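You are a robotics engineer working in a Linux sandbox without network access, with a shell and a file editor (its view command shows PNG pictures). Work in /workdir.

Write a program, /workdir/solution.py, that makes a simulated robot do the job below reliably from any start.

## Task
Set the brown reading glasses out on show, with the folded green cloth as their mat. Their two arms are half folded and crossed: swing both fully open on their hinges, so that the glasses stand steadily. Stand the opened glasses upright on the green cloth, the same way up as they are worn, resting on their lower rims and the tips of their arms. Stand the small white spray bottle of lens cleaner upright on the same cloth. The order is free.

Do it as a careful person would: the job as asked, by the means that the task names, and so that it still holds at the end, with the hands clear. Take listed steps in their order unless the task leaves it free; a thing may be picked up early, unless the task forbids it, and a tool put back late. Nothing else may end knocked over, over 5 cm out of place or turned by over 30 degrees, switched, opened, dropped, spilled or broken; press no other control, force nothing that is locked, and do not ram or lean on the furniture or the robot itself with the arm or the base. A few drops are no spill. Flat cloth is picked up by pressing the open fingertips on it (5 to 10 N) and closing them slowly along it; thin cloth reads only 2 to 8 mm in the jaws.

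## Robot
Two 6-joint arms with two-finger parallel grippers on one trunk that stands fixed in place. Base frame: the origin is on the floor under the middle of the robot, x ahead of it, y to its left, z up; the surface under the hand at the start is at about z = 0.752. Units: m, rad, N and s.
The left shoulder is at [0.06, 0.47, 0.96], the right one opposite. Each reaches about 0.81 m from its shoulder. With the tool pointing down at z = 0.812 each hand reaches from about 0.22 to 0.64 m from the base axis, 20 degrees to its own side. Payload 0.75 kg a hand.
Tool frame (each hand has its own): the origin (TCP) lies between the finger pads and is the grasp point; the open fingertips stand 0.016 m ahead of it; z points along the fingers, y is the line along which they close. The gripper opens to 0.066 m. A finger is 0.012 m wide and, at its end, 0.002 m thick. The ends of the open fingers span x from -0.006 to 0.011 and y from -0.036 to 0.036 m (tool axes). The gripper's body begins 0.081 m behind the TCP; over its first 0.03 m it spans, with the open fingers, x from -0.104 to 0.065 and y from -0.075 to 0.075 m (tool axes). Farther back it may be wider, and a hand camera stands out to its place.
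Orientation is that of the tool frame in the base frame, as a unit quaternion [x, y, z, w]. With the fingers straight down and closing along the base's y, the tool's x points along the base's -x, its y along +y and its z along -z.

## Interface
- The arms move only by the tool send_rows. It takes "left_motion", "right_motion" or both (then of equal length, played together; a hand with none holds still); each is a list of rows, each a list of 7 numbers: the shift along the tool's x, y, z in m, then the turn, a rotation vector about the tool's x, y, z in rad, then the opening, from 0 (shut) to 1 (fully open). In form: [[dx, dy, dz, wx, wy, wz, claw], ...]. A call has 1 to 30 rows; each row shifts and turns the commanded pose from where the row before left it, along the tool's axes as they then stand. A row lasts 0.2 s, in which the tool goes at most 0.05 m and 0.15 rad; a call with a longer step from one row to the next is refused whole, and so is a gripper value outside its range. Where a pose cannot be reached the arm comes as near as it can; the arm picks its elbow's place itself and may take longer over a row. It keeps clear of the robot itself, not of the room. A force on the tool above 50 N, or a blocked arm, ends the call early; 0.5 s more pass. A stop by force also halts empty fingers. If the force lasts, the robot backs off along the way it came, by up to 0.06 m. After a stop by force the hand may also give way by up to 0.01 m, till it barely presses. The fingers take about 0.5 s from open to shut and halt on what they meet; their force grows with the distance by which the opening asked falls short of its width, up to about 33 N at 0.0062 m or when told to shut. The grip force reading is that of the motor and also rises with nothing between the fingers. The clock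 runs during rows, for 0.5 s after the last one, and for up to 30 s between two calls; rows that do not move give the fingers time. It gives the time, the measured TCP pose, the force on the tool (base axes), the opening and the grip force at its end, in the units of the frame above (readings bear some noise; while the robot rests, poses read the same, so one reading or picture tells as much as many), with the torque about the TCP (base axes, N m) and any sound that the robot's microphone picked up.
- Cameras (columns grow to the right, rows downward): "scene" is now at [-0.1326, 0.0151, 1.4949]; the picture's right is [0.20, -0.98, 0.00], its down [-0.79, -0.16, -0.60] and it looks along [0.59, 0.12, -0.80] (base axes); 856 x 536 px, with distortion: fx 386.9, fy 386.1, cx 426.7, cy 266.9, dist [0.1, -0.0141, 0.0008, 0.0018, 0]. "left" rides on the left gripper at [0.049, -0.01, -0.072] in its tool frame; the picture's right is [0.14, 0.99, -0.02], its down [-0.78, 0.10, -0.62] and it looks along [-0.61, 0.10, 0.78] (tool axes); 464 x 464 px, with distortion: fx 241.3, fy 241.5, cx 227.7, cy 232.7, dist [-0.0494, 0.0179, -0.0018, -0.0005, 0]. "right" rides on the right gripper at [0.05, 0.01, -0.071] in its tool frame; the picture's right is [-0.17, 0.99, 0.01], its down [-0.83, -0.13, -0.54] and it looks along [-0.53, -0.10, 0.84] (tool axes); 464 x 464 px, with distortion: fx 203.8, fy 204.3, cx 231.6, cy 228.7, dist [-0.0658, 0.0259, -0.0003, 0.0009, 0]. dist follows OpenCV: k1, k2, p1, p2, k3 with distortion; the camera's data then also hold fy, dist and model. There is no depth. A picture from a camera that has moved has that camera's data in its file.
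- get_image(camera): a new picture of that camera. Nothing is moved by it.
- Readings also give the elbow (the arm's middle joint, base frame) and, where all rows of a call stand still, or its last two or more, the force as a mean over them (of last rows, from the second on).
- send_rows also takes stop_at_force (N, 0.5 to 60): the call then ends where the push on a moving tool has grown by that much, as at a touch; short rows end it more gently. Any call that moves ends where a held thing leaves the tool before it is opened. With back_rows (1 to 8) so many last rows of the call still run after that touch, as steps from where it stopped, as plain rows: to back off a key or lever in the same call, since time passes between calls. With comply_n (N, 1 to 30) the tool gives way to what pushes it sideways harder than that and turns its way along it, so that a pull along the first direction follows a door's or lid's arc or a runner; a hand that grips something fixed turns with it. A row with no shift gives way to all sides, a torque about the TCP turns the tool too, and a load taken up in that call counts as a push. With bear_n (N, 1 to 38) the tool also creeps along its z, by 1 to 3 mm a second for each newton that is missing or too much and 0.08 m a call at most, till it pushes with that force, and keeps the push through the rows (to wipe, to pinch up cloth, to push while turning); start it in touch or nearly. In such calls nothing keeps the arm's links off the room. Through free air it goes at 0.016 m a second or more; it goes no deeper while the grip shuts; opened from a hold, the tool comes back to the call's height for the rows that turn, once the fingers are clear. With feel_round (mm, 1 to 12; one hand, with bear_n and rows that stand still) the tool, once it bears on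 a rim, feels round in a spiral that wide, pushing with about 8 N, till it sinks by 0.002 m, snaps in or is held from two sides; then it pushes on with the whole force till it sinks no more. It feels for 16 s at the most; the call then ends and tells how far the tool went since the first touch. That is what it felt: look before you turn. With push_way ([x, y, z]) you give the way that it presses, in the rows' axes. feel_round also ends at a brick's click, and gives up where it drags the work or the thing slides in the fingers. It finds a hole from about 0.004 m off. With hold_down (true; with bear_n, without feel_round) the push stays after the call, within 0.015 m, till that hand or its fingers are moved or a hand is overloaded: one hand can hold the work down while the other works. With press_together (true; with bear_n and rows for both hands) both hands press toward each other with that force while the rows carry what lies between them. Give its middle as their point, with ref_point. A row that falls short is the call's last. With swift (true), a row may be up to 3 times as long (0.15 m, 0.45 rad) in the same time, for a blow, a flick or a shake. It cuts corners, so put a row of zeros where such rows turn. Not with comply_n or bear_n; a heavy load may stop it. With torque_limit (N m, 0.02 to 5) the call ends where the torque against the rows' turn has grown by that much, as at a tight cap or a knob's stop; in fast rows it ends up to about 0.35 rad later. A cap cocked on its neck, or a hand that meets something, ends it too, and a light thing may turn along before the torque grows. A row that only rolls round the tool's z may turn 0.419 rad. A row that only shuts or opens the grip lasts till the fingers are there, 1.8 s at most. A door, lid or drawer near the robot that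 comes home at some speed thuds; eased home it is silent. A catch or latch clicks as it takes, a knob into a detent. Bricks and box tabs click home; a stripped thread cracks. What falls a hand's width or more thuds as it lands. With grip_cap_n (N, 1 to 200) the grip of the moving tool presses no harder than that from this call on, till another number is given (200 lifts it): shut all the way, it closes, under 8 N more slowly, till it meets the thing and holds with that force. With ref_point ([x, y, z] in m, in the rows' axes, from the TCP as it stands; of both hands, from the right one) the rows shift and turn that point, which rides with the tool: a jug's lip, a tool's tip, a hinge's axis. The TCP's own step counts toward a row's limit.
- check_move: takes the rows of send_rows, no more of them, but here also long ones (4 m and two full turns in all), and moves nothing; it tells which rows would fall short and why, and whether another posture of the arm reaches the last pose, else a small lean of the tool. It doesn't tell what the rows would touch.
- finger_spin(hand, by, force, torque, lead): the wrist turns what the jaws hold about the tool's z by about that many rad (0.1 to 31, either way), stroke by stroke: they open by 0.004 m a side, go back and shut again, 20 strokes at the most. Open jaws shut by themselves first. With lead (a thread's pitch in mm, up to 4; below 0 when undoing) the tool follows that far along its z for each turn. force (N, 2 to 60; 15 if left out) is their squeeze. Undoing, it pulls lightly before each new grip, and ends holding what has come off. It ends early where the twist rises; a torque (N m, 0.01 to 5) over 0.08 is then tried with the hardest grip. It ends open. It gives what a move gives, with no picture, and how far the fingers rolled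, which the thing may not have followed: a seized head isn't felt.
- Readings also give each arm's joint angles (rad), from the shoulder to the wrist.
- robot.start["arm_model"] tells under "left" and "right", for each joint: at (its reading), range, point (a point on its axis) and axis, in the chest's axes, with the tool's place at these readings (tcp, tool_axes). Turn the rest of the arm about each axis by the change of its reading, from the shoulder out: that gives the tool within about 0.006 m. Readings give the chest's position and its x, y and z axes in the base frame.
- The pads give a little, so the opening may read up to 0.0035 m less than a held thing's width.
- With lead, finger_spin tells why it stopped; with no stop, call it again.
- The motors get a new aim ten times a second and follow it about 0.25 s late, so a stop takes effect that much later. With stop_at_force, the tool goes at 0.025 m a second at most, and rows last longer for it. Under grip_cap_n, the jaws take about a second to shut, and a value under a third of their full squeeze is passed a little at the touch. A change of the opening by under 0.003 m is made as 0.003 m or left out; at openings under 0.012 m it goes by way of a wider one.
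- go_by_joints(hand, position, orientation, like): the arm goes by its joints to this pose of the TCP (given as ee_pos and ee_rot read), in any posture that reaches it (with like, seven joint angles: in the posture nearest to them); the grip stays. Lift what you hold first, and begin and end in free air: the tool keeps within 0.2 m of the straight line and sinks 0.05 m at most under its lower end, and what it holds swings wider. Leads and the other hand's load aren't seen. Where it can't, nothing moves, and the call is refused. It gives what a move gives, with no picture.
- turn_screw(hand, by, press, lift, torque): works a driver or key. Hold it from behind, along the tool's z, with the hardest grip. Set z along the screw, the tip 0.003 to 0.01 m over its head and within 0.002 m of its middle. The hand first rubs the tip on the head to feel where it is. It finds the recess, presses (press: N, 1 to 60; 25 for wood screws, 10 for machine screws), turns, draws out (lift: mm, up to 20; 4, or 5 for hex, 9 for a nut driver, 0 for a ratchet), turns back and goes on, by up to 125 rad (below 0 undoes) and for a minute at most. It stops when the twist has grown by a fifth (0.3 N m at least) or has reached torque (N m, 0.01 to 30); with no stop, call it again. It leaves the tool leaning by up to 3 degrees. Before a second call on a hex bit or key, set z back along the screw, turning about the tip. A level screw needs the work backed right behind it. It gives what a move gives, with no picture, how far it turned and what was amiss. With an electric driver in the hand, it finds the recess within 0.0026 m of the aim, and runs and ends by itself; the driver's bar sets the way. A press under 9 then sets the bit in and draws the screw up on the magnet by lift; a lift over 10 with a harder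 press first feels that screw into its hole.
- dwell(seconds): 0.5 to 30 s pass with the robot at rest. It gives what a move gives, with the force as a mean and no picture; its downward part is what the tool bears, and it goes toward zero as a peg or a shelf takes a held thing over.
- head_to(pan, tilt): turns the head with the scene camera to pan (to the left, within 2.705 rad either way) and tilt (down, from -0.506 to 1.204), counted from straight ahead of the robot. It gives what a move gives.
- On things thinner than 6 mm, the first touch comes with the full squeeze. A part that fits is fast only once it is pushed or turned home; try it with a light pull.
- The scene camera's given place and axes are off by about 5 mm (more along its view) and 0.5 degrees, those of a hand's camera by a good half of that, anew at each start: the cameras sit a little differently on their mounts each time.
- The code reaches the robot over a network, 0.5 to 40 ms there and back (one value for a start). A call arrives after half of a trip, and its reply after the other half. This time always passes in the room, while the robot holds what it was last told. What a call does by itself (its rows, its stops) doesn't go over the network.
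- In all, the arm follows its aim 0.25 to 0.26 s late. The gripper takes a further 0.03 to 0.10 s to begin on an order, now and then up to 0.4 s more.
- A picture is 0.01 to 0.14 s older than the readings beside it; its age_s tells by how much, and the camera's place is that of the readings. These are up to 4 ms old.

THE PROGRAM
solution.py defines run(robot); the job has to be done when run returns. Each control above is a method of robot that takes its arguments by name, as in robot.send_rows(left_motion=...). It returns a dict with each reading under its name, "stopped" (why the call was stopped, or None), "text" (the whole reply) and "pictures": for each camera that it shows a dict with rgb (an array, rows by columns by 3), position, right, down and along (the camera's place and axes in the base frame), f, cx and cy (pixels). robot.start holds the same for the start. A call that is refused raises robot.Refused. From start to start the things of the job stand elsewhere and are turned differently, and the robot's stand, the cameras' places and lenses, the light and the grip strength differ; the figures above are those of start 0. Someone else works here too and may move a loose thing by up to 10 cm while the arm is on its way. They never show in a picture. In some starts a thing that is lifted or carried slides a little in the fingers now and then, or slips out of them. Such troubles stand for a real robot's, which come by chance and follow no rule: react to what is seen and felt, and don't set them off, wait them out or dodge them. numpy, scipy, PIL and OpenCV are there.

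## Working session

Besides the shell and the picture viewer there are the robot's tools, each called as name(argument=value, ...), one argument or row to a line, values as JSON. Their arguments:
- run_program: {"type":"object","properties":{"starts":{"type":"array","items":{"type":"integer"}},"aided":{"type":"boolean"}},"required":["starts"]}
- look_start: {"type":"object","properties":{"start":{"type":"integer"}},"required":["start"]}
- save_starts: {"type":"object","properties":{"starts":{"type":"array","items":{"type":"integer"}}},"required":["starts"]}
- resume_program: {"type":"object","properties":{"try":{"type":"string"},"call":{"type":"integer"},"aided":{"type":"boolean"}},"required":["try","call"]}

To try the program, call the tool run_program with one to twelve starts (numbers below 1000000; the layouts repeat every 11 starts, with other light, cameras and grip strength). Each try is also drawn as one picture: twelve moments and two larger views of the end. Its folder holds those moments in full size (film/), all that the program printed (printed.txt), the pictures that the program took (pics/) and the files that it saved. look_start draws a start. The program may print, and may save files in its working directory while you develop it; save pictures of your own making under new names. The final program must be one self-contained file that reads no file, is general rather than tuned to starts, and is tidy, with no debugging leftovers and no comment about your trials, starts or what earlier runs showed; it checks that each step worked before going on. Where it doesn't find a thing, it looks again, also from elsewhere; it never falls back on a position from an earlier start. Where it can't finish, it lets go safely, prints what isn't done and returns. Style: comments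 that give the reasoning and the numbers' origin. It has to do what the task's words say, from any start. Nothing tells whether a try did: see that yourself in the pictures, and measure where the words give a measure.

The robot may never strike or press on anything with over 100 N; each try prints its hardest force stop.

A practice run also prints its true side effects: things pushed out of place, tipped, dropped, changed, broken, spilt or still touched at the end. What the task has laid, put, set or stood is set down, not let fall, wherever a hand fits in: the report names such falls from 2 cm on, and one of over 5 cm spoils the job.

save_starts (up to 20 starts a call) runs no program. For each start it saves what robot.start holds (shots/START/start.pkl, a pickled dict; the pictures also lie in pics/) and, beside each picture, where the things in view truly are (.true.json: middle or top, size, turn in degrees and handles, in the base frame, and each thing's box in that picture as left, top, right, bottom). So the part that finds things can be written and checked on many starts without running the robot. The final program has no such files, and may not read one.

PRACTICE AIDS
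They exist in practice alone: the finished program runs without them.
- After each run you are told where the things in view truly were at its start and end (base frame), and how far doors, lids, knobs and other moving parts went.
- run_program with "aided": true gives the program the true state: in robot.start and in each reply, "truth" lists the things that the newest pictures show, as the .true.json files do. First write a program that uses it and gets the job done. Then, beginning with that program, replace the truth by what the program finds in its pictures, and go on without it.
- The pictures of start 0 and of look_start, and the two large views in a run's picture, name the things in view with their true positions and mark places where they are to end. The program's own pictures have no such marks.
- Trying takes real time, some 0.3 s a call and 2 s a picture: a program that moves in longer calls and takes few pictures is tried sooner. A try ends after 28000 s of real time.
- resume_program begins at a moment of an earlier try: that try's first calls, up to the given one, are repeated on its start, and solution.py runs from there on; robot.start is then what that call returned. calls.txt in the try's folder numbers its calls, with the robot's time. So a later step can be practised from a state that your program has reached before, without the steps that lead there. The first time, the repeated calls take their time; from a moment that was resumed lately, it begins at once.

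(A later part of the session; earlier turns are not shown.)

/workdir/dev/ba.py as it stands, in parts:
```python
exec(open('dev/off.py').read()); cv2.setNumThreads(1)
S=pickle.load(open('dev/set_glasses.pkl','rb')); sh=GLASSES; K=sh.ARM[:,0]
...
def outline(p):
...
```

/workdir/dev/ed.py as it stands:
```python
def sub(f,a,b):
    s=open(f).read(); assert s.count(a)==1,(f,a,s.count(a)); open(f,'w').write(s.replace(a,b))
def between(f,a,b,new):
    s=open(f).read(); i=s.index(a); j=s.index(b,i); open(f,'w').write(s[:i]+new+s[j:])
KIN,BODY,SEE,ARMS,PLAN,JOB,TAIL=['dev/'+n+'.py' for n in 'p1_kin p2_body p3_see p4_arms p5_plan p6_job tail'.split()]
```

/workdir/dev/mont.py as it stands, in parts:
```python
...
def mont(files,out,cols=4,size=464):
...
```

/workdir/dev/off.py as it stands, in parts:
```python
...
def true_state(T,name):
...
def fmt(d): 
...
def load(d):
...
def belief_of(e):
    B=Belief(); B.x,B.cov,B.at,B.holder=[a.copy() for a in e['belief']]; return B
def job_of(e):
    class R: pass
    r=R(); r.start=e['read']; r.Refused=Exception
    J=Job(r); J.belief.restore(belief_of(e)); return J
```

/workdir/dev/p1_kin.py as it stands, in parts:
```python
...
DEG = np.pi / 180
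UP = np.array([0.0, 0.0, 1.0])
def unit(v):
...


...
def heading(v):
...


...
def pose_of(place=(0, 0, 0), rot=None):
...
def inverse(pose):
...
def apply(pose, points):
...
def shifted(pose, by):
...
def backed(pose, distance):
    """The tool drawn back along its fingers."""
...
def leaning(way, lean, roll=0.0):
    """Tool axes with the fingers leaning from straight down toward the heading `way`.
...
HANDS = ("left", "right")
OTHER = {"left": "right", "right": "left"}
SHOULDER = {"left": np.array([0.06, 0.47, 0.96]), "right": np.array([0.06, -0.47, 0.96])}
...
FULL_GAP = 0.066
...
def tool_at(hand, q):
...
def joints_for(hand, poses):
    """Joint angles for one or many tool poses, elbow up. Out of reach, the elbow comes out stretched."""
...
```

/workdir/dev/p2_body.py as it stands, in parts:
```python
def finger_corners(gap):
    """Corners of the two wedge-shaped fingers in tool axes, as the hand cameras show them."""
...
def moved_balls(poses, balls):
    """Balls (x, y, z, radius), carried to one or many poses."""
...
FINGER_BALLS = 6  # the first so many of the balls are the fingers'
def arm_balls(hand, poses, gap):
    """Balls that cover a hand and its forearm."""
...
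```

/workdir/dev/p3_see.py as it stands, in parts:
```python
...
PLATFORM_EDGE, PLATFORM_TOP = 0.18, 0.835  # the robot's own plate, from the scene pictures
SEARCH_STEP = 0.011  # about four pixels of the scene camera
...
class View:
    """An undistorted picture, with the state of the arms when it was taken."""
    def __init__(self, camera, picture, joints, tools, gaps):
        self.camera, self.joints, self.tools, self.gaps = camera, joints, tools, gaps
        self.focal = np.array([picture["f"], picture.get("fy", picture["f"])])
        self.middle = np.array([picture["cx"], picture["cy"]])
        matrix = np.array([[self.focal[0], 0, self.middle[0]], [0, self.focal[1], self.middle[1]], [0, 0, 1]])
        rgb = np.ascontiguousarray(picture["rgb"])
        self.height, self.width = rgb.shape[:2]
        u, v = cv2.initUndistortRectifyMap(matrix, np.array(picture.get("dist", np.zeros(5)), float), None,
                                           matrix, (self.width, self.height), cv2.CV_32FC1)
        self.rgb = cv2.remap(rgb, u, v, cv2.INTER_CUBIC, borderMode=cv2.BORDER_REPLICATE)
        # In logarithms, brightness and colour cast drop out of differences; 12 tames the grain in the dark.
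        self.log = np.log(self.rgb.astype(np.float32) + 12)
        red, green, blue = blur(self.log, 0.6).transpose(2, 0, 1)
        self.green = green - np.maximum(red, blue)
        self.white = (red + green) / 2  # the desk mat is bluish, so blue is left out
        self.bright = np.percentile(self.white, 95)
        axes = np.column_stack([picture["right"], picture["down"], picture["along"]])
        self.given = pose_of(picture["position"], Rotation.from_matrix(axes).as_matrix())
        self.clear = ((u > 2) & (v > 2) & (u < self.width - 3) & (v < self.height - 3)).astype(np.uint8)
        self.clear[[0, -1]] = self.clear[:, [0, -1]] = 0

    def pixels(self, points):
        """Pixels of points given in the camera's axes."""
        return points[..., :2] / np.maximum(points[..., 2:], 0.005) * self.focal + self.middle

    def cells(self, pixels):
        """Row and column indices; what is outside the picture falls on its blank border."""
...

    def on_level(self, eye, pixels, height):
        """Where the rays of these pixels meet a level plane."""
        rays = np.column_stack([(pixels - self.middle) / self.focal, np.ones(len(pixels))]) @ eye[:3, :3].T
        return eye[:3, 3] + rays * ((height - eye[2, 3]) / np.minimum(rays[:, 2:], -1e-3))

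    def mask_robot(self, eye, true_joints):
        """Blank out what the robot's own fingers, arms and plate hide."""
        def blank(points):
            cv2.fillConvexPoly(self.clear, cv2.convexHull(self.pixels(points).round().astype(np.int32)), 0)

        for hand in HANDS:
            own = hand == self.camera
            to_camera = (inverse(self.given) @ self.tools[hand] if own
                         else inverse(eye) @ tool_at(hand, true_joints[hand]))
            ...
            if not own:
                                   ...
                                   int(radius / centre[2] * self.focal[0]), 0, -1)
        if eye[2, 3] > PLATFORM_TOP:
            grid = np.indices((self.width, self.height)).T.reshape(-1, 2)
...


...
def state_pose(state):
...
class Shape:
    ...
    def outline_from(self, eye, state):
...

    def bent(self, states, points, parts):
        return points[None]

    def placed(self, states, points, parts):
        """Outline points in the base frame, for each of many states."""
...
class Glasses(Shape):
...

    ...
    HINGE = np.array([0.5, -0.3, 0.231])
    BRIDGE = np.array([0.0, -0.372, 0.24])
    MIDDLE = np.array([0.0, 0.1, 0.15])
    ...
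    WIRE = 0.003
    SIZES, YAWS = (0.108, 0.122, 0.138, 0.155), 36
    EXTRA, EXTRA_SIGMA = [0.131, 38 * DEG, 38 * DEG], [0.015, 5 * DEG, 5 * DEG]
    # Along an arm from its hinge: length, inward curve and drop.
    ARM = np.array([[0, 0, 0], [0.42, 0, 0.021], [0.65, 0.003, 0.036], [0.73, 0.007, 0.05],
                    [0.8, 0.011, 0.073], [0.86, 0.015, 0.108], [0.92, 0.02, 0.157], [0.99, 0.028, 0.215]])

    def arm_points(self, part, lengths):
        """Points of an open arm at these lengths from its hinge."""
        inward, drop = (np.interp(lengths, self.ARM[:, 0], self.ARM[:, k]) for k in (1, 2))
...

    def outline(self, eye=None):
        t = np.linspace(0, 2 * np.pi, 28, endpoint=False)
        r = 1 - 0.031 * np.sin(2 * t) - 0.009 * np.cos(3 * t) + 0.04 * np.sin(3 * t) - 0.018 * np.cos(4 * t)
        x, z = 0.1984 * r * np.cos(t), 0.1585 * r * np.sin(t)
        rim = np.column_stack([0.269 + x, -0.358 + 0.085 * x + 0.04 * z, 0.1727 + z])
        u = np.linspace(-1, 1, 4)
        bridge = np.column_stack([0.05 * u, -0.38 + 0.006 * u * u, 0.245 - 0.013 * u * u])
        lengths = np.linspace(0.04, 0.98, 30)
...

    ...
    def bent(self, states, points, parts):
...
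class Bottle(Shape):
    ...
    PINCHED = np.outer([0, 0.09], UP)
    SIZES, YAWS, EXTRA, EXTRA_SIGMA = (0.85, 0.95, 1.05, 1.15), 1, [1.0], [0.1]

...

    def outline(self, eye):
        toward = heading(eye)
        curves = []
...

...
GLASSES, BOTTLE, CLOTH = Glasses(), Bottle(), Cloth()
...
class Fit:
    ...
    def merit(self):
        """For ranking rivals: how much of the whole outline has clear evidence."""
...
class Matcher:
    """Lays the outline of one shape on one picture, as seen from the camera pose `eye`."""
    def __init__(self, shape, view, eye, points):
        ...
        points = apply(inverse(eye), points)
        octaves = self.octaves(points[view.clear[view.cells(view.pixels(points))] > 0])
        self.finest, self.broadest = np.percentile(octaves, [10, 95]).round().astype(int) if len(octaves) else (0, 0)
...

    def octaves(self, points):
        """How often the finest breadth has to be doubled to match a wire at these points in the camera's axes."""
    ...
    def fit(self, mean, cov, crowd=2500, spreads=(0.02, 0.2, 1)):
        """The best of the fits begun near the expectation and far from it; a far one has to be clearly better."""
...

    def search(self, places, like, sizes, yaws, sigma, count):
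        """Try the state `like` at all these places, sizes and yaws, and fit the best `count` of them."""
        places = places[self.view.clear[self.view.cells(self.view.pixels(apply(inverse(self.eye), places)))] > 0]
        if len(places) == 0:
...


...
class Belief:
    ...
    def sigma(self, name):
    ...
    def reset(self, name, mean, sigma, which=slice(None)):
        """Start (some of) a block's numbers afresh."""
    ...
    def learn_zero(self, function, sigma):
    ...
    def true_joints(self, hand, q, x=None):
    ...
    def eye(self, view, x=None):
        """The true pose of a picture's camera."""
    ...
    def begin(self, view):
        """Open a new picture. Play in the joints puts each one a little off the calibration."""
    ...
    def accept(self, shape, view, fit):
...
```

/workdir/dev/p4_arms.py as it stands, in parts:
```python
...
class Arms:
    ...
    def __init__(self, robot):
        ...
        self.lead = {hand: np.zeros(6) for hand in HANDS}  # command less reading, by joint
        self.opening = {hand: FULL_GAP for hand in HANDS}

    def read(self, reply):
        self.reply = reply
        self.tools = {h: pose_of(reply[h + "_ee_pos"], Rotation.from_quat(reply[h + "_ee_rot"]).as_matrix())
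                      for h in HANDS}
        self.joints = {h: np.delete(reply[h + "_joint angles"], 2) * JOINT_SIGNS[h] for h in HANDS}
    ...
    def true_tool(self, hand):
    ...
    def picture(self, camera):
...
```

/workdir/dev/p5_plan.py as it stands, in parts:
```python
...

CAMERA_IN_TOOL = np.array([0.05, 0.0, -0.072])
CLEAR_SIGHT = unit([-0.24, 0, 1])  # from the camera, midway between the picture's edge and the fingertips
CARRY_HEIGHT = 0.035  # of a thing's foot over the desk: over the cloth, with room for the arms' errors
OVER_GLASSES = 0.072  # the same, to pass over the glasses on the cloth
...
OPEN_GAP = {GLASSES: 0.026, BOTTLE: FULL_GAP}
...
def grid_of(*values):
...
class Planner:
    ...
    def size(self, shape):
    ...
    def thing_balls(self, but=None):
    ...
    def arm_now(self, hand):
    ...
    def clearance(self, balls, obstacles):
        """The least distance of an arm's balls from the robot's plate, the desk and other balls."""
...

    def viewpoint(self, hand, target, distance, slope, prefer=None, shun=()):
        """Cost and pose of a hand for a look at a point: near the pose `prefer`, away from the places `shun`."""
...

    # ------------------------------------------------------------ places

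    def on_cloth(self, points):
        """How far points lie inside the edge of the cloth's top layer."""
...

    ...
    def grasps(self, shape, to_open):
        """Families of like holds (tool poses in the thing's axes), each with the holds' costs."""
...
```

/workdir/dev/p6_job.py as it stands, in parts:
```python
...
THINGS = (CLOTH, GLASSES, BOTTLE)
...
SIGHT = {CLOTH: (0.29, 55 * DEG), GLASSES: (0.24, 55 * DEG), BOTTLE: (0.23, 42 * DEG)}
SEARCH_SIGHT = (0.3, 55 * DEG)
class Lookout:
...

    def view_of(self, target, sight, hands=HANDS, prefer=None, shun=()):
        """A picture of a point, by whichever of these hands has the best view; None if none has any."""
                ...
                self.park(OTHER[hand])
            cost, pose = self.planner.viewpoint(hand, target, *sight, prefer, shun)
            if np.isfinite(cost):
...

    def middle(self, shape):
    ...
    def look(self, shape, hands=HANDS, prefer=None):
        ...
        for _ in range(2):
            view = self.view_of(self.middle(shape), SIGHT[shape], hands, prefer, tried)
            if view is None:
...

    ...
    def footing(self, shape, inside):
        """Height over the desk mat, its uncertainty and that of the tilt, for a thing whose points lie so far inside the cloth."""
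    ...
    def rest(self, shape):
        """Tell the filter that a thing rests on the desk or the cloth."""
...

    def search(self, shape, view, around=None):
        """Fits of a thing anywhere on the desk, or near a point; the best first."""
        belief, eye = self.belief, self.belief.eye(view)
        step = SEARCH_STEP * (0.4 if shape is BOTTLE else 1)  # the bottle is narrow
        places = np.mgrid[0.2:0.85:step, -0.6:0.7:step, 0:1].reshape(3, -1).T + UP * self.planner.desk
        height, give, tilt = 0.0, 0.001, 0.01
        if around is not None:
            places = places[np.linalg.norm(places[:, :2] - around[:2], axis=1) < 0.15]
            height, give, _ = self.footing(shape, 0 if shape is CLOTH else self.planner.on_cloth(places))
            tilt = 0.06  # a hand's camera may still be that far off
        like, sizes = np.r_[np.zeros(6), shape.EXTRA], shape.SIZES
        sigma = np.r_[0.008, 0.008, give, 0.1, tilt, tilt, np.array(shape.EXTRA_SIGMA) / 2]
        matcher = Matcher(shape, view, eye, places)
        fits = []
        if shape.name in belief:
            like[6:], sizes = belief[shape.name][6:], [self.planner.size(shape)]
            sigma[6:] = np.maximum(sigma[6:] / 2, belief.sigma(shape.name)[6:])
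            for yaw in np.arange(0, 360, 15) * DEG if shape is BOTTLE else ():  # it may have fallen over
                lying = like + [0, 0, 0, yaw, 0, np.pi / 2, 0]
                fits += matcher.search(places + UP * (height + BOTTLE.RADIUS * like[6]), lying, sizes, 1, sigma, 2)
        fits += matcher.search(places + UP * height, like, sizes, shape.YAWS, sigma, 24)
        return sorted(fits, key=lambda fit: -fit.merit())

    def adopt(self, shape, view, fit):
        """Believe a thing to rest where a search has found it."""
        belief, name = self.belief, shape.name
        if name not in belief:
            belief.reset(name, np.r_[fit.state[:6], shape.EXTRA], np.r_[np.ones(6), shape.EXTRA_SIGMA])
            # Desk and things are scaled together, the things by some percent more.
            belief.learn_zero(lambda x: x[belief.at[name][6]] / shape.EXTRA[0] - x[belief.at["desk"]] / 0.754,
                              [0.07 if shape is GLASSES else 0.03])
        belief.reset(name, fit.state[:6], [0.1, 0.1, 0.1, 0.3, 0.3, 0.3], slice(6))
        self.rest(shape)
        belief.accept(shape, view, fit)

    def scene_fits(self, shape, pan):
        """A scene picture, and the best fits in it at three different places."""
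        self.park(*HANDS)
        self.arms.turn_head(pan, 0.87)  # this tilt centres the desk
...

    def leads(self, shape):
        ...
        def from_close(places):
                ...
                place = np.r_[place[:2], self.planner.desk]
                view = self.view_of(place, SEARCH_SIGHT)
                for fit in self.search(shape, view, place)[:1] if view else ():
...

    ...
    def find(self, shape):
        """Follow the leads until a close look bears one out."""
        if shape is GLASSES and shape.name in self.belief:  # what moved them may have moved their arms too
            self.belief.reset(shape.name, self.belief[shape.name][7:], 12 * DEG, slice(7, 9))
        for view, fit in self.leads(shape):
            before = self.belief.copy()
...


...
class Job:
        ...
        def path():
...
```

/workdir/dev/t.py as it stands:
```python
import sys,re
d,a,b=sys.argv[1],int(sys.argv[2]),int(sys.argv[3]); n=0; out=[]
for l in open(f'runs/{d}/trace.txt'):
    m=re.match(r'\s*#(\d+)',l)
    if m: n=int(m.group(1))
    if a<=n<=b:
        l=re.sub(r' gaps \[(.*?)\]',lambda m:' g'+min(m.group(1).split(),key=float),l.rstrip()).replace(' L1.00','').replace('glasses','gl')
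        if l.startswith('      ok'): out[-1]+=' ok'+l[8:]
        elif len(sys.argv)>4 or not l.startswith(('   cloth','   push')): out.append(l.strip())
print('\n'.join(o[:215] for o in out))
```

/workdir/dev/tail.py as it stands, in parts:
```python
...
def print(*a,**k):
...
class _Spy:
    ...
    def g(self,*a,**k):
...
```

```bash
cd /workdir && python3 - <<'E'
exec(open('dev/ed.py').read())
sub(SEE,"r = 1 - 0.031 * np.sin(2 * t) - 0.009 * np.cos(3 * t) + 0.04 * np.sin(3 * t) - 0.018 * np.cos(4 * t)","r = 1 - 0.021 * np.sin(2 * t) - 0.005 * np.cos(3 * t) + 0.043 * np.sin(3 * t) - 0.011 * np.cos(4 * t)")
sub(SEE,"0.1984 * r * np.cos(t), 0.1585 * r * np.sin(t)","0.199 * r * np.cos(t), 0.157 * r * np.sin(t)")
sub(SEE,"[0.269 + x, -0.358 + 0.085 * x + 0.04 * z, 0.1727 + z]","[0.272 + x, -0.363 + 0.092 * x + 0.024 * z, 0.165 + z]")
sub(SEE,"-0.38 + 0.006 * u * u, 0.245 - 0.013 * u * u","-0.387 + 0.006 * u * u, 0.236 - 0.013 * u * u")
between(SEE,"    ARM = np.array(","\n    def arm_points","""    ARM = np.array([[0, -0.002, 0.003], [0.42, -0.001, 0.024], [0.65, 0.004, 0.037], [0.73, 0.008, 0.047],
                    [0.8, 0.013, 0.07], [0.86, 0.019, 0.106], [0.92, 0.024, 0.151], [0.99, 0.029, 0.211]])
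""")
sub(SEE,"BRIDGE = np.array([0.0, -0.372, 0.24])","BRIDGE = np.array([0.0, -0.378, 0.235])")
between(SEE,"    def mask_robot(","        if eye[2, 3] > PLATFORM_TOP",'''    def blank(self, points):
        cv2.fillConvexPoly(self.clear, cv2.convexHull(self.pixels(points).round().astype(np.int32)), 0)

    def mask_robot(self, eye, true_joints):
        """Blank out what the robot's plate hides, and any arm that does not carry this camera."""
        for hand in set(HANDS) - {self.camera}:
            tool = tool_at(hand, true_joints[hand])
            for corners in finger_corners(self.gaps[hand]):
                self.blank(apply(inverse(eye) @ tool, corners))
            for *centre, radius in moved_balls(inverse(eye), arm_balls(hand, tool, self.gaps[hand])[FINGER_BALLS:]):
                if centre[2] > radius:
                    cv2.circle(self.clear, tuple(int(c) for c in self.pixels(np.array(centre))),
                               int(radius / centre[2] * self.focal[0]), 0, -1)
''')
sub(SEE,"""        self.clear[[0, -1]] = self.clear[:, [0, -1]] = 0
""","""        self.clear[[0, -1]] = self.clear[:, [0, -1]] = 0
        if camera in HANDS:
            self.mount = inverse(tools[camera]) @ self.given
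            for corners in finger_corners(gaps[camera]):
                self.blank(apply(inverse(self.mount), corners))
""")
sub(SEE,'''    def on_level(self''','''    def shows(self, points):
        """Whether points, given in the camera's axes, fall on the clear part of the picture."""
        return self.clear[self.cells(self.pixels(points))] > 0

    def clear_sight(self):
        """The line of sight, in tool axes, that is farthest from the fingers and the picture's edge."""
        rows, columns = np.indices(self.clear.shape)
        rays = unit(np.dstack([(np.dstack([columns, rows]) - self.middle) / self.focal, np.ones(rows.shape)]))
        rays = rays @ self.mount[:3, :3].T
        coarse = rays[::8, ::8].reshape(-1, 3)
        room, _ = cKDTree(rays[self.clear == 0][::5]).query(coarse)
        return coarse[np.argmax(room + 0.5 * coarse[:, 2])]  # rather along the fingers than across them

    def on_level(self''')
sub(SEE,"octaves = self.octaves(points[view.clear[view.cells(view.pixels(points))] > 0])","octaves = self.octaves(points[view.shows(points)])")
sub(SEE,"places = places[self.view.clear[self.view.cells(self.view.pixels(apply(inverse(self.eye), places)))] > 0]","places = places[self.view.shows(apply(inverse(self.eye), places))]")
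sub(ARMS,"""        self.opening = {hand: FULL_GAP for hand in HANDS}
""","""        self.opening = {hand: FULL_GAP for hand in HANDS}
        # How each hand's camera sits, and what it sees past its open fingers.
        self.cameras = {hand: View(hand, robot.start["pictures"][hand], self.joints, self.tools, self.opening)
                        for hand in HANDS}
        self.sights = {hand: self.cameras[hand].clear_sight() for hand in HANDS}
""")
between(PLAN,"CAMERA_IN_TOOL =","CARRY_HEIGHT =","")
between(PLAN,"    def viewpoint(","    # ------------------------------------------------------------ places",'''    def poor_view(self, shape, hand, eyes):
        """What speaks against measuring a thing from these poses of a hand's camera."""
        state, pose = self.belief[shape.name], self.pose(shape)
        points, _, parts = (a[::4] for a in shape.outline(np.array([1.0, 0, 1])))
        points = apply(pose, shape.bent(state[None], points, parts)[0] * state[6])
        rays = points - eyes[:, None, :3, 3]
        balls = np.vstack([self.arm_now(OTHER[hand]), self.thing_balls(but=GLASSES if shape is CLOTH else shape)])
        centres = balls[:, :3] - eyes[:, None, :3, 3]
        along = np.clip(unit(rays) @ centres.transpose(0, 2, 1), 0, np.linalg.norm(rays, axis=2, keepdims=True) - 0.02)
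        aside = np.linalg.norm(unit(rays)[:, :, None] * along[..., None] - centres[:, None], axis=-1)
        hidden = (aside < balls[:, 3]).any(axis=2) | ~self.arms.cameras[hand].shows(rays @ eyes[:, :3, :3])
        costs = 3 * hidden.mean(axis=1) + 3 * np.max([hidden[:, parts == part].mean(axis=1) for part in set(parts)], axis=0)
        if shape is GLASSES:  # with the front seen edge on, upper and lower rims get mixed up
            costs += 3 * np.clip(0.35 - abs(unit(rays[:, parts == 0].mean(axis=1)) @ pose[:3, 1]), 0, None)
        return costs

    def viewpoint(self, hand, target, distance, slope, shape=None, prefer=None, shun=()):
        """Cost and pose of a hand for a look at a point: near the pose `prefer`, away from the places `shun`."""
        way, mount = heading(target - SHOULDER[hand]), self.arms.cameras[hand].mount
        grid = grid_of((-0.8, -0.4, 0, 0.4, 0.8), (0.1, 0.3, 0.5, 0.7, 0.9), np.arange(-2.5, 2.6, 0.5), (1, 1.25, 1.6))
        poses = np.array([pose_of(target, leaning(way + turn, lean, roll))
                          @ pose_of(-mount[:3, 3] - self.arms.sights[hand] * distance * farther)
                          for turn, lean, roll, farther in grid])
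        prefer = self.arms.true_tool(hand) if prefer is None else prefer
        eyes = (poses @ mount)[:, :3, 3]
        hazard = self.hazard(hand, poses, FULL_GAP, np.vstack([self.thing_balls(), self.arm_now(OTHER[hand])]), 0.06, 0.025)
        costs = (np.where(hazard < 4, 2 * hazard, np.inf)
                 + np.clip(self.desk + 0.14 - poses[:, 2, 3], 0, None) / 0.02  # over a bottle, wherever it stands
                 + (self.poor_view(shape, hand, poses @ mount) if shape else 0)
                 + 3 * (grid[:, 3] - 1) + 4 * abs(unit(eyes - target)[:, 2] - np.sin(slope))
                 + 0.3 * abs(joints_for(hand, poses) - joints_for(hand, prefer)).sum(axis=1))
        for place in shun:
            costs += np.clip(0.12 - np.linalg.norm(eyes - place, axis=1), 0, None) / 0.02
        return costs.min(), poses[costs.argmin()]

''')
sub(JOB,"def view_of(self, target, sight, hands=HANDS, prefer=None, shun=()):","def view_of(self, target, shape=None, hands=HANDS, prefer=None, shun=()):")
sub(JOB,"self.planner.viewpoint(hand, target, *sight, prefer, shun)","self.planner.viewpoint(hand, target, *SIGHT.get(shape, SEARCH_SIGHT), shape, prefer, shun)")
sub(JOB,"self.view_of(self.middle(shape), SIGHT[shape], hands, prefer, tried)","self.view_of(self.middle(shape), shape, hands, prefer, tried)")
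sub(JOB,"self.view_of(place, SEARCH_SIGHT)","self.view_of(place)")
sub('dev/off.py',"r=R(); r.start=e['read'];","r=R(); r.start=dict(e['read']); r.start['pictures']=_mounts(e['read'],log);")
sub('dev/off.py',"def job_of(e):","""def _mounts(read,log):
    out={}
    for h in HANDS:
        src=[(x['read'],x['pic']) for x in log or [] if x['cam']==h]
        if not src: s=pickle.load(open('shots/0/start.pkl','rb')); src=[(s,s['pictures'][h])]
        r,p=src[0]; T=lambda r:pose_of(r[h+'_ee_pos'],Rotation.from_quat(r[h+'_ee_rot']).as_matrix()); M=T(read)@inverse(T(r)); p=dict(p)
        p['position']=apply(M,np.array(p['position']))
        for k in('right','down','along'): p[k]=M[:3,:3]@p[k]
        out[h]=p
    return out
def state_at(d,n):
    log=load('runs/'+d); e=[x for x in log if x['n']>=n][0]; J=job_of(e,log); T=[x['truth'] for x in log]
    for sh,k in((GLASSES,'reading glasses'),(BOTTLE,'spray bottle')):
        B=belief_of([x for x in log if sh.name in x['belief'][2]][1]); J.planner.found_at[sh]=apply(state_pose(B[sh.name]),sh.MIDDLE*B[sh.name][6])[:2]
    return J
def job_of(e,log=None):""")
E
cat > dev/t14.py <<'E'
exec(open('dev/off.py').read()); np.set_printoptions(precision=3)
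for d,n,sh in (('018_start103',74,BOTTLE),('018_start110',77,BOTTLE),('018_start104',18,GLASSES)):
    J=state_at(d,n); P=J.planner; print(d,fmt(J.belief[sh.name]).round(),J.belief.sigma(sh.name)); pose=P.pose(sh); ob=P.thing_balls(but=sh)
    for hand in HANDS:
        o=[]
        for holds,c in P.grasps(sh,True):
            ps=np.array([pose@holds,backed(pose@holds,.07),shifted(pose@holds,UP*CARRY_HEIGHT)]); room=J.arms.room(hand,ps).min(0); cl=P.clearance(arm_balls(hand,ps,OPEN_GAP[sh]),ob).min(0); i=room.argmax(); o.append(f'{room[i]:.2f}/{cl[i]*1e3:.0f}')
        print(hand,*o)
E
python3 dev/t14.py; grep -n "JOINT_LOW\|JOINT_HIGH" dev/p1_kin.py; grep -n -A8 "def joint_room" dev/p1_kin.py
```

```text
018_start103 [734. -16. 693. 176.   0.  -0.  80.] [0.005 0.003 0.003 0.294 0.009 0.008 0.011]
left -0.34/85 -0.34/64 -0.34/40 -0.34/14
right -0.36/85 -0.36/64 -0.36/40 -0.36/14
018_start110 [739. -90. 750. 172.   0.   0.  83.] [0.005 0.004 0.003 0.289 0.009 0.007 0.012]
left -0.36/86 -0.36/65 -0.36/41 -0.36/15
right -0.34/86 -0.34/65 -0.34/41 -0.34/15
018_start104 [537.   3. 744.  92.   0.   0. 137.  37.  42.] [0.005 0.005 0.005 0.016 0.008 0.008 0.002 0.012 0.011]
left -0.01/11 -0.01/30 -0.04/33 -0.04/45 -0.35/69 -0.35/71 -0.35/77 -0.35/77 -0.35/71 -0.35/70 -0.35/46 -0.35/34 -0.35/30 -0.35/11
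right -0.35/11 -0.35/30 -0.35/33 -0.35/45 -0.35/69 -0.35/71 -0.35/77 -0.35/77 -0.35/71 -0.35/70 -0.30/46 -0.30/34 -0.13/30 -0.13/11
113:JOINT_LOW = np.array([-2.0, -1.0, 0.55, -2.3, 0.25, -2.93])
114:JOINT_HIGH = np.array([2.0, 1.17, 2.7, 2.3, 2.1, 2.93])
148:    return np.minimum(q - JOINT_LOW, JOINT_HIGH - q).min(axis=-1)
146:def joint_room(q):
147-    """How far the tightest joint is from the end of its allowed range."""
148-    return np.minimum(q - JOINT_LOW, JOINT_HIGH - q).min(axis=-1)
149-
```

```bash
cd /workdir && sed -n 92,145p dev/p1_kin.py; python3 - <<'E'
import pickle
s=pickle.load(open('shots/0/start.pkl','rb')); m=s['arm_model']['left']
print([j['range'] for j in (m['joints'] if isinstance(m,dict) and 'joints' in m else m)])
E
for s in 103 110 107; do python3 dev/t.py 018_start$s 12 20 | grep -E "bottle" | cut -c1-170; done; python3 dev/show.py 3 400 018_start103:14,15,16,17 018_start110:16,17
```

```text
def leaning(way, lean, roll=0.0):
    """Tool axes with the fingers leaning from straight down toward the heading `way`.

    At roll 0 the hand's camera is on the underside."""
    return rot_z(way) @ rot_y(np.pi - lean) @ rot_z(roll)


# ---------------------------------------------------------------- the arms' build
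# Lengths and ranges are those of robot.start["arm_model"]. The left arm counts its
# three rolling joints the other way round; with those signs undone both arms are alike.

HANDS = ("left", "right")
OTHER = {"left": "right", "right": "left"}
SHOULDER = {"left": np.array([0.06, 0.47, 0.96]), "right": np.array([0.06, -0.47, 0.96])}
JOINT_SIGNS = {"left": np.array([-1, 1, 1, -1, 1, -1]), "right": np.ones(6)}
UPPER_ARM, FOREARM, WRIST_TO_TCP, ELBOW_CRANK = 0.3058, 0.3, 0.1998, 0.1959
FULL_GAP = 0.066
# The joints' ranges less a margin. The elbow stays short of full stretch and the wrist
# stays bent one way, because rows fall short in the singular postures.
JOINT_LOW = np.array([-2.0, -1.0, 0.55, -2.3, 0.25, -2.93])
JOINT_HIGH = np.array([2.0, 1.17, 2.7, 2.3, 2.1, 2.93])


def links(hand, q):
    """Elbow, wrist and tool pose at the joint angles q."""
    waist = rot_z(q[0])
    elbow = SHOULDER[hand] + waist @ rot_y(q[1] + ELBOW_CRANK)[:, 2] * UPPER_ARM
    forearm = waist @ rot_y(q[1] + q[2])
    wrist = elbow + forearm[:, 2] * FOREARM
    tool = forearm @ rot_z(q[3]) @ rot_y(q[4]) @ rot_z(q[5])
    return elbow, wrist, pose_of(wrist + tool[:, 2] * WRIST_TO_TCP, tool)


def tool_at(hand, q):
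    return links(hand, q)[2]


def joints_for(hand, poses):
    """Joint angles for one or many tool poses, elbow up. Out of reach, the elbow comes out stretched."""
    poses = np.asarray(poses)
    x, y, z = np.moveaxis(poses[..., :3, 3] - WRIST_TO_TCP * poses[..., :3, 2] - SHOULDER[hand], -1, 0)
    span, slope, waist = np.sqrt(x * x + y * y + z * z), np.arctan2(np.hypot(x, y), z), np.arctan2(y, x)
    excess = UPPER_ARM ** 2 - FOREARM ** 2
    upper = slope - np.arccos(np.clip((span ** 2 + excess) / (2 * UPPER_ARM * span), -1, 1))
    fore = slope + np.arccos(np.clip((span ** 2 - excess) / (2 * FOREARM * span), -1, 1))
    cw, sw, cf, sf = np.cos(waist), np.sin(waist), np.cos(fore), np.sin(fore)
    forearm_axes = np.array([[cw * cf, sw * cf, -sf], [-sw, cw, 0 * cw], [cw * sf, sw * sf, cf]])
    m = np.einsum("ij...,...jk->ik...", forearm_axes, poses[..., :3, :3])
    return np.stack([waist, upper - ELBOW_CRANK, fore - upper + ELBOW_CRANK, np.arctan2(m[1, 2], m[0, 2]),
                     np.arctan2(np.hypot(m[0, 2], m[1, 2]), m[2, 2]), np.arctan2(m[2, 1], -m[2, 0])], axis=-1)


#14 search bottle scene ['0.83/0.65@[0.74 -0.01]', '0.75/0.65@[0.73 -0.01]', '0.75/0.67@[0.52 0.14]'] ok [733 -13 689 179 0 -0 83] err [207.0 -156.8 -6.2 0.0 0.1 -0.1 -10
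#16 r:bottle sup 0.49 seen 1.00 sur 2.1 L0.54 [0.58 0.37 0.43] g65.9 ok [740 -14 686 176 -0 -0 81] err [214.0 -158.3 -9.0 0.0 -0.0 -0.4 -13.4]
#14 search bottle scene ['0.85/0.67@[0.75 -0.09]', '0.78/0.65@[0.74 -0.09]', '0.68/0.66@[0.61 -0.12]'] ok [753 -91 745 175 0 0 84] err [199.5 -179.2 -9.4 0.0 0.1 0.0 -15.
#16 r:bottle sup 0.67 seen 1.00 sur 5.3 L0.00 [0.53 0.84 0.45] g65.9
#18 r:bottle sup 0.42 seen 1.00 sur 1.7 L0.69 [0.40 0.44 0.34] g65.9 ok [750 -91 744 172 0 0 86] err [197.2 -179.1 -9.5 0.0 0.1 0.1 -14.3]
#12 t=33 find bottle
#15 search bottle scene ['0.92/0.69@[0.68 -0.08]', '0.92/0.69@[0.68 -0.08]', '0.90/0.69@[0.68 -0.08]'] ok [675 -76 786 177 0 -0 93] err [31.2 -8.0 -16.3 0.0 0.1 -0.3 -13.
#17 r:bottle sup 0.36 seen 1.00 sur 4.0 L0.50 [0.52 0.19 0.32] g66.1
#19 r:bottle sup 0.49 seen 1.00 sur 1.2 [0.33 0.67 0.34] g66.1 ok [671 -75 788 -177 -0 -0 94] err [26.5 -7.1 -13.5 0.0 -0.1 -0.2 -12.2]Traceback (most recent call last):
  File "<stdin>", line 3, in <module>
TypeError: string indices must be integers, not 'str'
```

View /workdir/v/a.png

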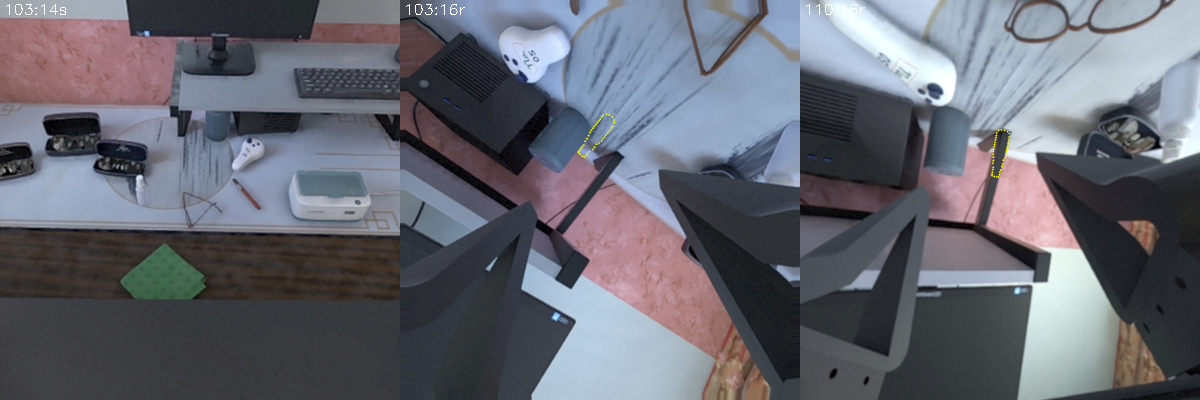

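save_starts(
  starts=[200,201,202,203,204,205,206,207,208,209,210,211,212,213,214,215,216,217,218,219],
)

```text
shots/200: start.pkl, pics/000_scene.true.json, pics/000_right.true.json, pics/000_left.true.json
start 201: the simulator could not run this start; take another
shots/202: start.pkl, pics/000_scene.true.json, pics/000_right.true.json, pics/000_left.true.json
shots/203: start.pkl, pics/000_scene.true.json, pics/000_right.true.json, pics/000_left.true.json
shots/204: start.pkl, pics/000_scene.true.json, pics/000_right.true.json, pics/000_left.true.json
start 205: the simulator could not run this start; take another
shots/206: start.pkl, pics/000_scene.true.json, pics/000_right.true.json, pics/000_left.true.json
shots/207: start.pkl, pics/000_scene.true.json, pics/000_right.true.json, pics/000_left.true.json
start 208: the simulator could not run this start; take another
start 209: the simulator could not run this start; take another
shots/210: start.pkl, pics/000_scene.true.json, pics/000_right.true.json, pics/000_left.true.json
shots/211: start.pkl, pics/000_scene.true.json, pics/000_right.true.json, pics/000_left.true.json
shots/212: start.pkl, pics/000_scene.true.json, pics/000_right.true.json, pics/000_left.true.json
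shots/213: start.pkl, pics/000_scene.true.json, pics/000_right.true.json, pics/000_left.true.json
shots/214: start.pkl, pics/000_scene.true.json, pics/000_right.true.json, pics/000_left.true.json
shots/215: start.pkl, pics/000_scene.true.json, pics/000_right.true.json, pics/000_left.true.json
shots/216: start.pkl, pics/000_scene.true.json, pics/000_right.true.json, pics/000_left.true.json
shots/217: start.pkl, pics/000_scene.true.json, pics/000_right.true.json, pics/000_left.true.json
shots/218: start.pkl, pics/000_scene.true.json, pics/000_right.true.json, pics/000_left.true.json
shots/219: start.pkl, pics/000_scene.true.json, pics/000_right.true.json, pics/000_left.true.json
```

save_starts(
  starts=[220,221,222,223,224,225,226,227,228,229,100,101,102,103,104,105,107,108,109,110],
)

```text
shots/220: start.pkl, pics/000_scene.true.json, pics/000_right.true.json, pics/000_left.true.json
start 221: the simulator could not run this start; take another
shots/222: start.pkl, pics/000_scene.true.json, pics/000_right.true.json, pics/000_left.true.json
shots/223: start.pkl, pics/000_scene.true.json, pics/000_right.true.json, pics/000_left.true.json
shots/224: start.pkl, pics/000_scene.true.json, pics/000_right.true.json, pics/000_left.true.json
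shots/225: start.pkl, pics/000_scene.true.json, pics/000_right.true.json, pics/000_left.true.json
shots/226: start.pkl, pics/000_scene.true.json, pics/000_right.true.json, pics/000_left.true.json
shots/227: start.pkl, pics/000_scene.true.json, pics/000_right.true.json, pics/000_left.true.json
shots/228: start.pkl, pics/000_scene.true.json, pics/000_right.true.json, pics/000_left.true.json
shots/229: start.pkl, pics/000_scene.true.json, pics/000_right.true.json, pics/000_left.true.json
shots/100: start.pkl, pics/000_scene.true.json, pics/000_right.true.json, pics/000_left.true.json
shots/101: start.pkl, pics/000_scene.true.json, pics/000_right.true.json, pics/000_left.true.json
shots/102: start.pkl, pics/000_scene.true.json, pics/000_right.true.json, pics/000_left.true.json
shots/103: start.pkl, pics/000_scene.true.json, pics/000_right.true.json, pics/000_left.true.json
shots/104: start.pkl, pics/000_scene.true.json, pics/000_right.true.json, pics/000_left.true.json
shots/105: start.pkl, pics/000_scene.true.json, pics/000_right.true.json, pics/000_left.true.json
shots/107: start.pkl, pics/000_scene.true.json, pics/000_right.true.json, pics/000_left.true.json
shots/108: start.pkl, pics/000_scene.true.json, pics/000_right.true.json, pics/000_left.true.json
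shots/109: start.pkl, pics/000_scene.true.json, pics/000_right.true.json, pics/000_left.true.json
shots/110: start.pkl, pics/000_scene.true.json, pics/000_right.true.json, pics/000_left.true.json
```

```bash
cd /workdir && cat >> dev/off.py <<'E'
import json
def shot(n):
    s=pickle.load(open(f'shots/{n}/start.pkl','rb')); T={}
    for f in glob.glob(f'shots/{n}/pics/*.true.json'):
        j=json.load(open(f)); T.update({t['name']:t for t in (j if isinstance(j,list) else [v for v in j.values() if isinstance(v,list) and v and isinstance(v[0],dict)][0] if any(isinstance(v,list) and v for v in j.values()) else [])})
    return s,T
SHOTS=sorted((int(os.path.basename(d)) for d in glob.glob('shots/*') if os.path.exists(d+'/start.pkl')),key=lambda n:(n%11,n))
E
cat > dev/t15.py <<'E'
exec(open('dev/off.py').read()); R=[]; import collections; O=collections.defaultdict(list); L=collections.defaultdict(list)
print(str(shot(0)[0]['arm_model']['left'])[:60],[v['range'] for v in shot(0)[0]['arm_model']['left'].values() if isinstance(v,dict) and 'range' in v])
for n in SHOTS:
    s,T=shot(n)
    try: g,b,c=[true_state(T,k) for k in('glasses','bottle','cloth')]
    except KeyError as e: print(n,'missing',e); continue
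    d=b[2]; k=d/.754; R.append([d,g[6]/.131/k,b[6]/k,c[6]/k,g[6]/.131/c[6],b[6]/c[6],min(np.linalg.norm((b[:3]-SHOULDER[h])[:2]) for h in HANDS)]); L[n%11].append(np.r_[c[:2],g[:2],b[:2]])
    for nm,t in T.items():
        if any(w in nm for w in('ultrasonic cleaner','brush','controller','case')) and not any(w in nm for w in('lid','button','cord','plug')): O[nm].append([t['centre'][0]-(g[0]+b[0])/2,t['centre'][1]-(g[1]+b[1])/2,t['centre'][0]-c[0],t['centre'][1]-b[1]])
np.set_printoptions(precision=2); R=np.array(R); print(len(R),'desk g/k b/k c/k g/c b/c reach',R.min(0),R.mean(0),R.max(0),(R.std(0)*100),sep='\n')
for k,v in L.items(): print(k,len(v),np.min(v,0),np.max(v,0))
for k,v in O.items(): print(k,len(v),np.min(v,0),np.max(v,0))
E
python3 dev/t15.py
```

```text
{'at': [1.06256, 0.35483, 0.0, 1.06832, 0.00017, 1.73241, 1. []
54
desk g/k b/k c/k g/c b/c reach
[0.68 0.92 1.   0.99 0.92 0.99 0.53]
[0.75 1.   1.01 1.01 0.99 1.   0.62]
[0.8  1.09 1.02 1.02 1.07 1.01 0.71]
[4.23 5.22 0.93 0.83 4.87 0.36 5.45]
0 4 [ 0.28  0.15  0.46 -0.09  0.49  0.08] [ 0.32  0.16  0.51 -0.09  0.55  0.09]
1 4 [ 0.36  0.16  0.45 -0.14  0.54  0.1 ] [ 0.39  0.2   0.51 -0.14  0.59  0.13]
2 6 [ 0.29  0.02  0.49 -0.11  0.53  0.07] [ 0.29  0.02  0.49 -0.11  0.53  0.07]
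3 5 [ 0.24  0.05  0.47 -0.24  0.49 -0.08] [ 0.38  0.24  0.63 -0.01  0.65  0.13]
4 6 [ 0.28  0.05  0.49 -0.05  0.53  0.13] [ 0.35  0.07  0.59 -0.02  0.63  0.14]
5 6 [ 0.35  0.06  0.53 -0.19  0.59 -0.06] [0.37 0.24 0.56 0.   0.63 0.13]
6 5 [0.39 0.51 0.62 0.41 0.63 0.62] [0.39 0.51 0.62 0.41 0.63 0.62]
7 4 [ 0.36 -0.15  0.57 -0.35  0.58 -0.22] [ 0.39  0.19  0.61 -0.    0.62  0.12]
8 6 [ 0.41 -0.05  0.69 -0.22  0.64 -0.07] [ 0.41 -0.05  0.69 -0.22  0.64 -0.07]
9 5 [ 0.29  0.18  0.48 -0.04  0.49  0.14] [ 0.29  0.19  0.48 -0.03  0.49  0.15]
10 3 [ 0.26 -0.06  0.51 -0.31  0.5  -0.2 ] [0.4  0.28 0.67 0.05 0.68 0.15]
lens brush 37 [-0.02 -0.31  0.2  -0.4 ] [ 0.11 -0.17  0.32 -0.28]
ultrasonic cleaner 34 [-0.05 -0.49  0.15 -0.58] [ 0.05 -0.39  0.27 -0.5 ]
game controller 17 [ 0.11 -0.22  0.32 -0.31] [ 0.28 -0.14  0.48 -0.21]
blue glasses case 29 [0.08 0.15 0.29 0.07] [0.16 0.21 0.41 0.12]
black glasses case 2 [0.16 0.33 0.4  0.27] [0.19 0.34 0.4  0.29]
brown glasses case 1 [0.04 0.48 0.28 0.43] [0.04 0.48 0.28 0.43]
```

```bash
cd /workdir && python3 - <<'E'
exec(open('dev/ed.py').read())
sub(SEE,"SIZES, YAWS = (0.108, 0.122, 0.138, 0.155), 36","SIZES, YAWS = (0.121, 0.131, 0.141), 36")
sub(SEE,"[0.131, 38 * DEG, 38 * DEG], [0.015, 5 * DEG, 5 * DEG]","[0.131, 38 * DEG, 38 * DEG], [0.012, 5 * DEG, 5 * DEG]")
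sub(SEE,"(0.85, 0.95, 1.05, 1.15), 1, [1.0], [0.1]","(1.0,), 1, [1.0], [0.05]")
between(JOB,"    def search(","    def scene_fits(",'''    def search(self, shape, view, around=None):
        """Fits of a thing anywhere within reach on the desk, or near a point; the best first."""
        belief, eye = self.belief, self.belief.eye(view)
        step = SEARCH_STEP * (0.4 if shape is BOTTLE else 1)  # the bottle is narrow
        places = np.mgrid[0.2:0.85:step, -0.7:0.8:step, 0:1].reshape(3, -1).T + UP * self.planner.desk
        places = places[np.min([np.linalg.norm(places - SHOULDER[hand], axis=1) for hand in HANDS], axis=0) < REACH]
        height, give, tilt = 0.0, 0.001, 0.01
        if around is not None:
            places = places[np.linalg.norm(places[:, :2] - around[:2], axis=1) < 0.15]
            height, give, _ = self.footing(shape, 0 if shape is CLOTH else self.planner.on_cloth(places))
            tilt = 0.06  # a hand's camera may still be that far off
        like = np.r_[np.zeros(6), shape.EXTRA]
        sizes = np.multiply(shape.SIZES, self.planner.size(CLOTH) if "cloth" in belief else 1)
        sigma = np.r_[0.008, 0.008, give, 0.1, tilt, tilt, np.array(shape.EXTRA_SIGMA) / 2]
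        matcher = Matcher(shape, view, eye, places)
        fits = []
        if shape.name in belief:
            like[6:], sizes = belief[shape.name][6:], [self.planner.size(shape)]
            sigma[6:] = np.maximum(sigma[6:] / 2, belief.sigma(shape.name)[6:])
            for upset in shape.mishaps(like):
                fits += matcher.search(places + UP * (height + upset[2]), upset, sizes, shape.YAWS, sigma, 3)
        fits += matcher.search(places + UP * height, like, sizes, shape.YAWS, sigma, 24)
        return sorted(fits, key=lambda fit: -fit.merit())

    def adopt(self, shape, view, fit):
        """Believe a thing to rest where a search has found it."""
        belief, name = self.belief, shape.name
        if name not in belief:
            belief.reset(name, fit.state, np.ones(len(fit.state)))
            # Desk and things are scaled together, the glasses by some percent more.
            belief.learn_zero(lambda x: x[belief.at[name][6]] / shape.EXTRA[0] - x[belief.at["desk"]] / 0.749,
                              [0.06 if shape is GLASSES else 0.02])
        belief.reset(name, fit.state[:6], [0.1, 0.1, 0.1, 0.3, 0.3, 0.3], slice(6))
        belief.reset(name, fit.state[7:], 8 * DEG, slice(7, None))
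        self.rest(shape)
        belief.accept(shape, view, fit)

''')
between(JOB,"        if shape is GLASSES and shape.name in self.belief:  # what","        for view, fit in self.leads","""        if shape.name in self.belief:  # what moved the glasses may have moved their arms too
            self.belief.reset(shape.name, self.belief[shape.name][7:], 12 * DEG, slice(7, None))
""")
sub(KIN,"FULL_GAP = 0.066\n","FULL_GAP = 0.066\nREACH = 0.78  # from the shoulder, with elbow and wrist still a little bent\n")
sub(SEE,'''    def bent(self, states, points, parts):
        return points[None]
''','''    def mishaps(self, state):
        """Other states in which a knock or a fall may leave the thing."""
        return []

    def bent(self, states, points, parts):
        return points[None]
''')
sub(SEE,'''    def bent(self, states, points, parts):
        side =''','''    def mishaps(self, state):
        return [np.r_[state[:7], folds] for folds in itertools.product(np.array([5, 35, 65]) * DEG, repeat=2)]

    def likeness(self, view, eye, state):
        """The hinges stop at 0; and folded flat, the outline would fit any bundle of stripes."""
        return float(np.all((state[7:] > -10 * DEG) & (state[7:] < 88 * DEG)) and state[7:].sum() < 150 * DEG)

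    def bent(self, states, points, parts):
        side =''')
sub(SEE,'''    def outline(self, eye):
        toward = heading(eye)''','''    def mishaps(self, state):
        return [state + [0, 0, self.RADIUS * state[6], yaw, 0, np.pi / 2, 0] for yaw in np.arange(0, 360, 15) * DEG]

    def outline(self, eye):
        toward = heading(eye)''')
E
cat > dev/t16.py <<'E'
# scene search on saved starts: cloth, then glasses and bottle
exec(open('dev/off.py').read()); cv2.setNumThreads(1); np.set_printoptions(precision=2); out=[]
class R: Refused=Exception
for n in SHOTS[int(sys.argv[1])::2]:
    s,T=shot(n); R.start=s; J=Job(R); A=J.arms; v=View('scene',s['pictures']['scene'],A.joints,A.tools,A.gaps); J.belief.begin(v)
    for sh in THINGS:
        if sh.name[0] not in 'c'+sys.argv[2]: continue
        t=true_state(T,sh.name); eye=J.belief.eye(v); o=sh.outline_from(eye,t); seen=v.shows(apply(inverse(eye),sh.placed(t[None],o[0],o[2])[0])).mean()
        if sh is not CLOTH and seen<.8: continue
        if sh is CLOTH:
            J.belief.reset('cloth',t,np.full(7,.003)); J.belief.reset('desk',[t[2]+.002],[.003]); continue
        F=J.lookout.search(sh,v); g=[np.linalg.norm(f.state[:2]-t[:2])<.03 for f in F]; best=[([f for f,k in zip(F,g) if k==w] or [None])[0] for w in (True,False)]
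        m=[f.merit() if f else 0 for f in best]; out.append((sh.name,*m))
        if m[0]<m[1]+.12: print(n,sh.name,*[f'{f.merit():.2f} L{f.likeness:.2f} {(f.state[:2]-t[:2])}' if f else None for f in best])
for k in('glasses','bottle'):
    a=np.array([o[1:] for o in out if o[0]==k])
    if len(a): print(k,len(a),np.percentile(a,[0,10,50,100],axis=0).T.ravel())
E
export OMP_NUM_THREADS=1 OPENBLAS_NUM_THREADS=1; time (python3 dev/t16.py 0 gb &  python3 dev/t16.py 1 gb; wait)
```

```text
0 bottle None 0.62 L0.83 [ 0.17 -0.19]
2 glasses 0.92 L1.00 [0.01 0.  ] 0.80 L1.00 [0.03 0.01]
2 bottle 0.69 L0.75 [0.01 0.  ] 0.73 L0.96 [ 0.   -0.42]
101 bottle 0.53 L0.78 [0.02 0.01] 0.76 L0.97 [ 0.02 -0.42]
211 glasses 0.88 L1.00 [0.01 0.02] 0.76 L1.00 [0.03 0.03]
16 bottle 0.59 L0.82 [0. 0.] 0.63 L1.00 [ 0.07 -0.18]
glasses 24 [0.55 0.75 0.85 0.94 0.42 0.45 0.51 0.8 ]
bottle 18 [0.   0.43 0.83 1.   0.02 0.44 0.59 0.76]
13 glasses 0.96 L1.00 [ 0.02 -0.  ] 0.90 L1.00 [0.05 0.01]
13 bottle 0.62 L0.79 [0.02 0.  ] 0.56 L0.71 [ 0.11 -0.2 ]
200 glasses 0.90 L1.00 [ 0.   -0.01] 0.87 L1.00 [0.03 0.  ]
103 bottle 0.00 L0.00 [-0.    0.03] 0.61 L0.74 [ 0.1  -0.19]
19 bottle 0.73 L1.00 [-0.    0.01] 0.65 L0.84 [ 0.13 -0.1 ]
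glasses 27 [0.66 0.74 0.83 0.99 0.41 0.46 0.51 0.9 ]
bottle 19 [0.   0.68 0.88 1.   0.23 0.45 0.59 0.82]
real	1m28.434s
user	2m44.640s
sys	0m1.884s
```

```bash
cd /workdir && cat > dev/t17.py <<'E'
exec(open('dev/off.py').read()); ims=[]
class R: Refused=Exception
for n in map(int,sys.argv[1:]):
    s,T=shot(n); R.start=s; J=Job(R); A=J.arms; v=View('scene',s['pictures']['scene'],A.joints,A.tools,A.gaps); J.belief.begin(v); eye=J.belief.eye(v)
    c=true_state(T,'cloth'); J.belief.reset('cloth',c,np.full(7,.003)); J.belief.reset('desk',[c[2]+.002],[.003]); t=true_state(T,'bottle')
    F=J.lookout.search(BOTTLE,v); f=[f for f in F if np.linalg.norm(f.state[:2]-t[:2])>.03][0]
    for st in (t,f.state):
        p=v.pixels(apply(inverse(eye),st[:3]+UP*.05)); im=(255*(v.rgb/255.)**.8).astype('uint8'); im[v.clear==0,2]=200
        ims.append(cv2.resize(cv2.getRectSubPix(im,(56,56),tuple(map(float,p))),(196,196),interpolation=cv2.INTER_CUBIC))
mont(ims,'v/a.png',6,196)
E
python3 dev/t17.py 0 2 101 16 13 103
```

```text
(no output)
```

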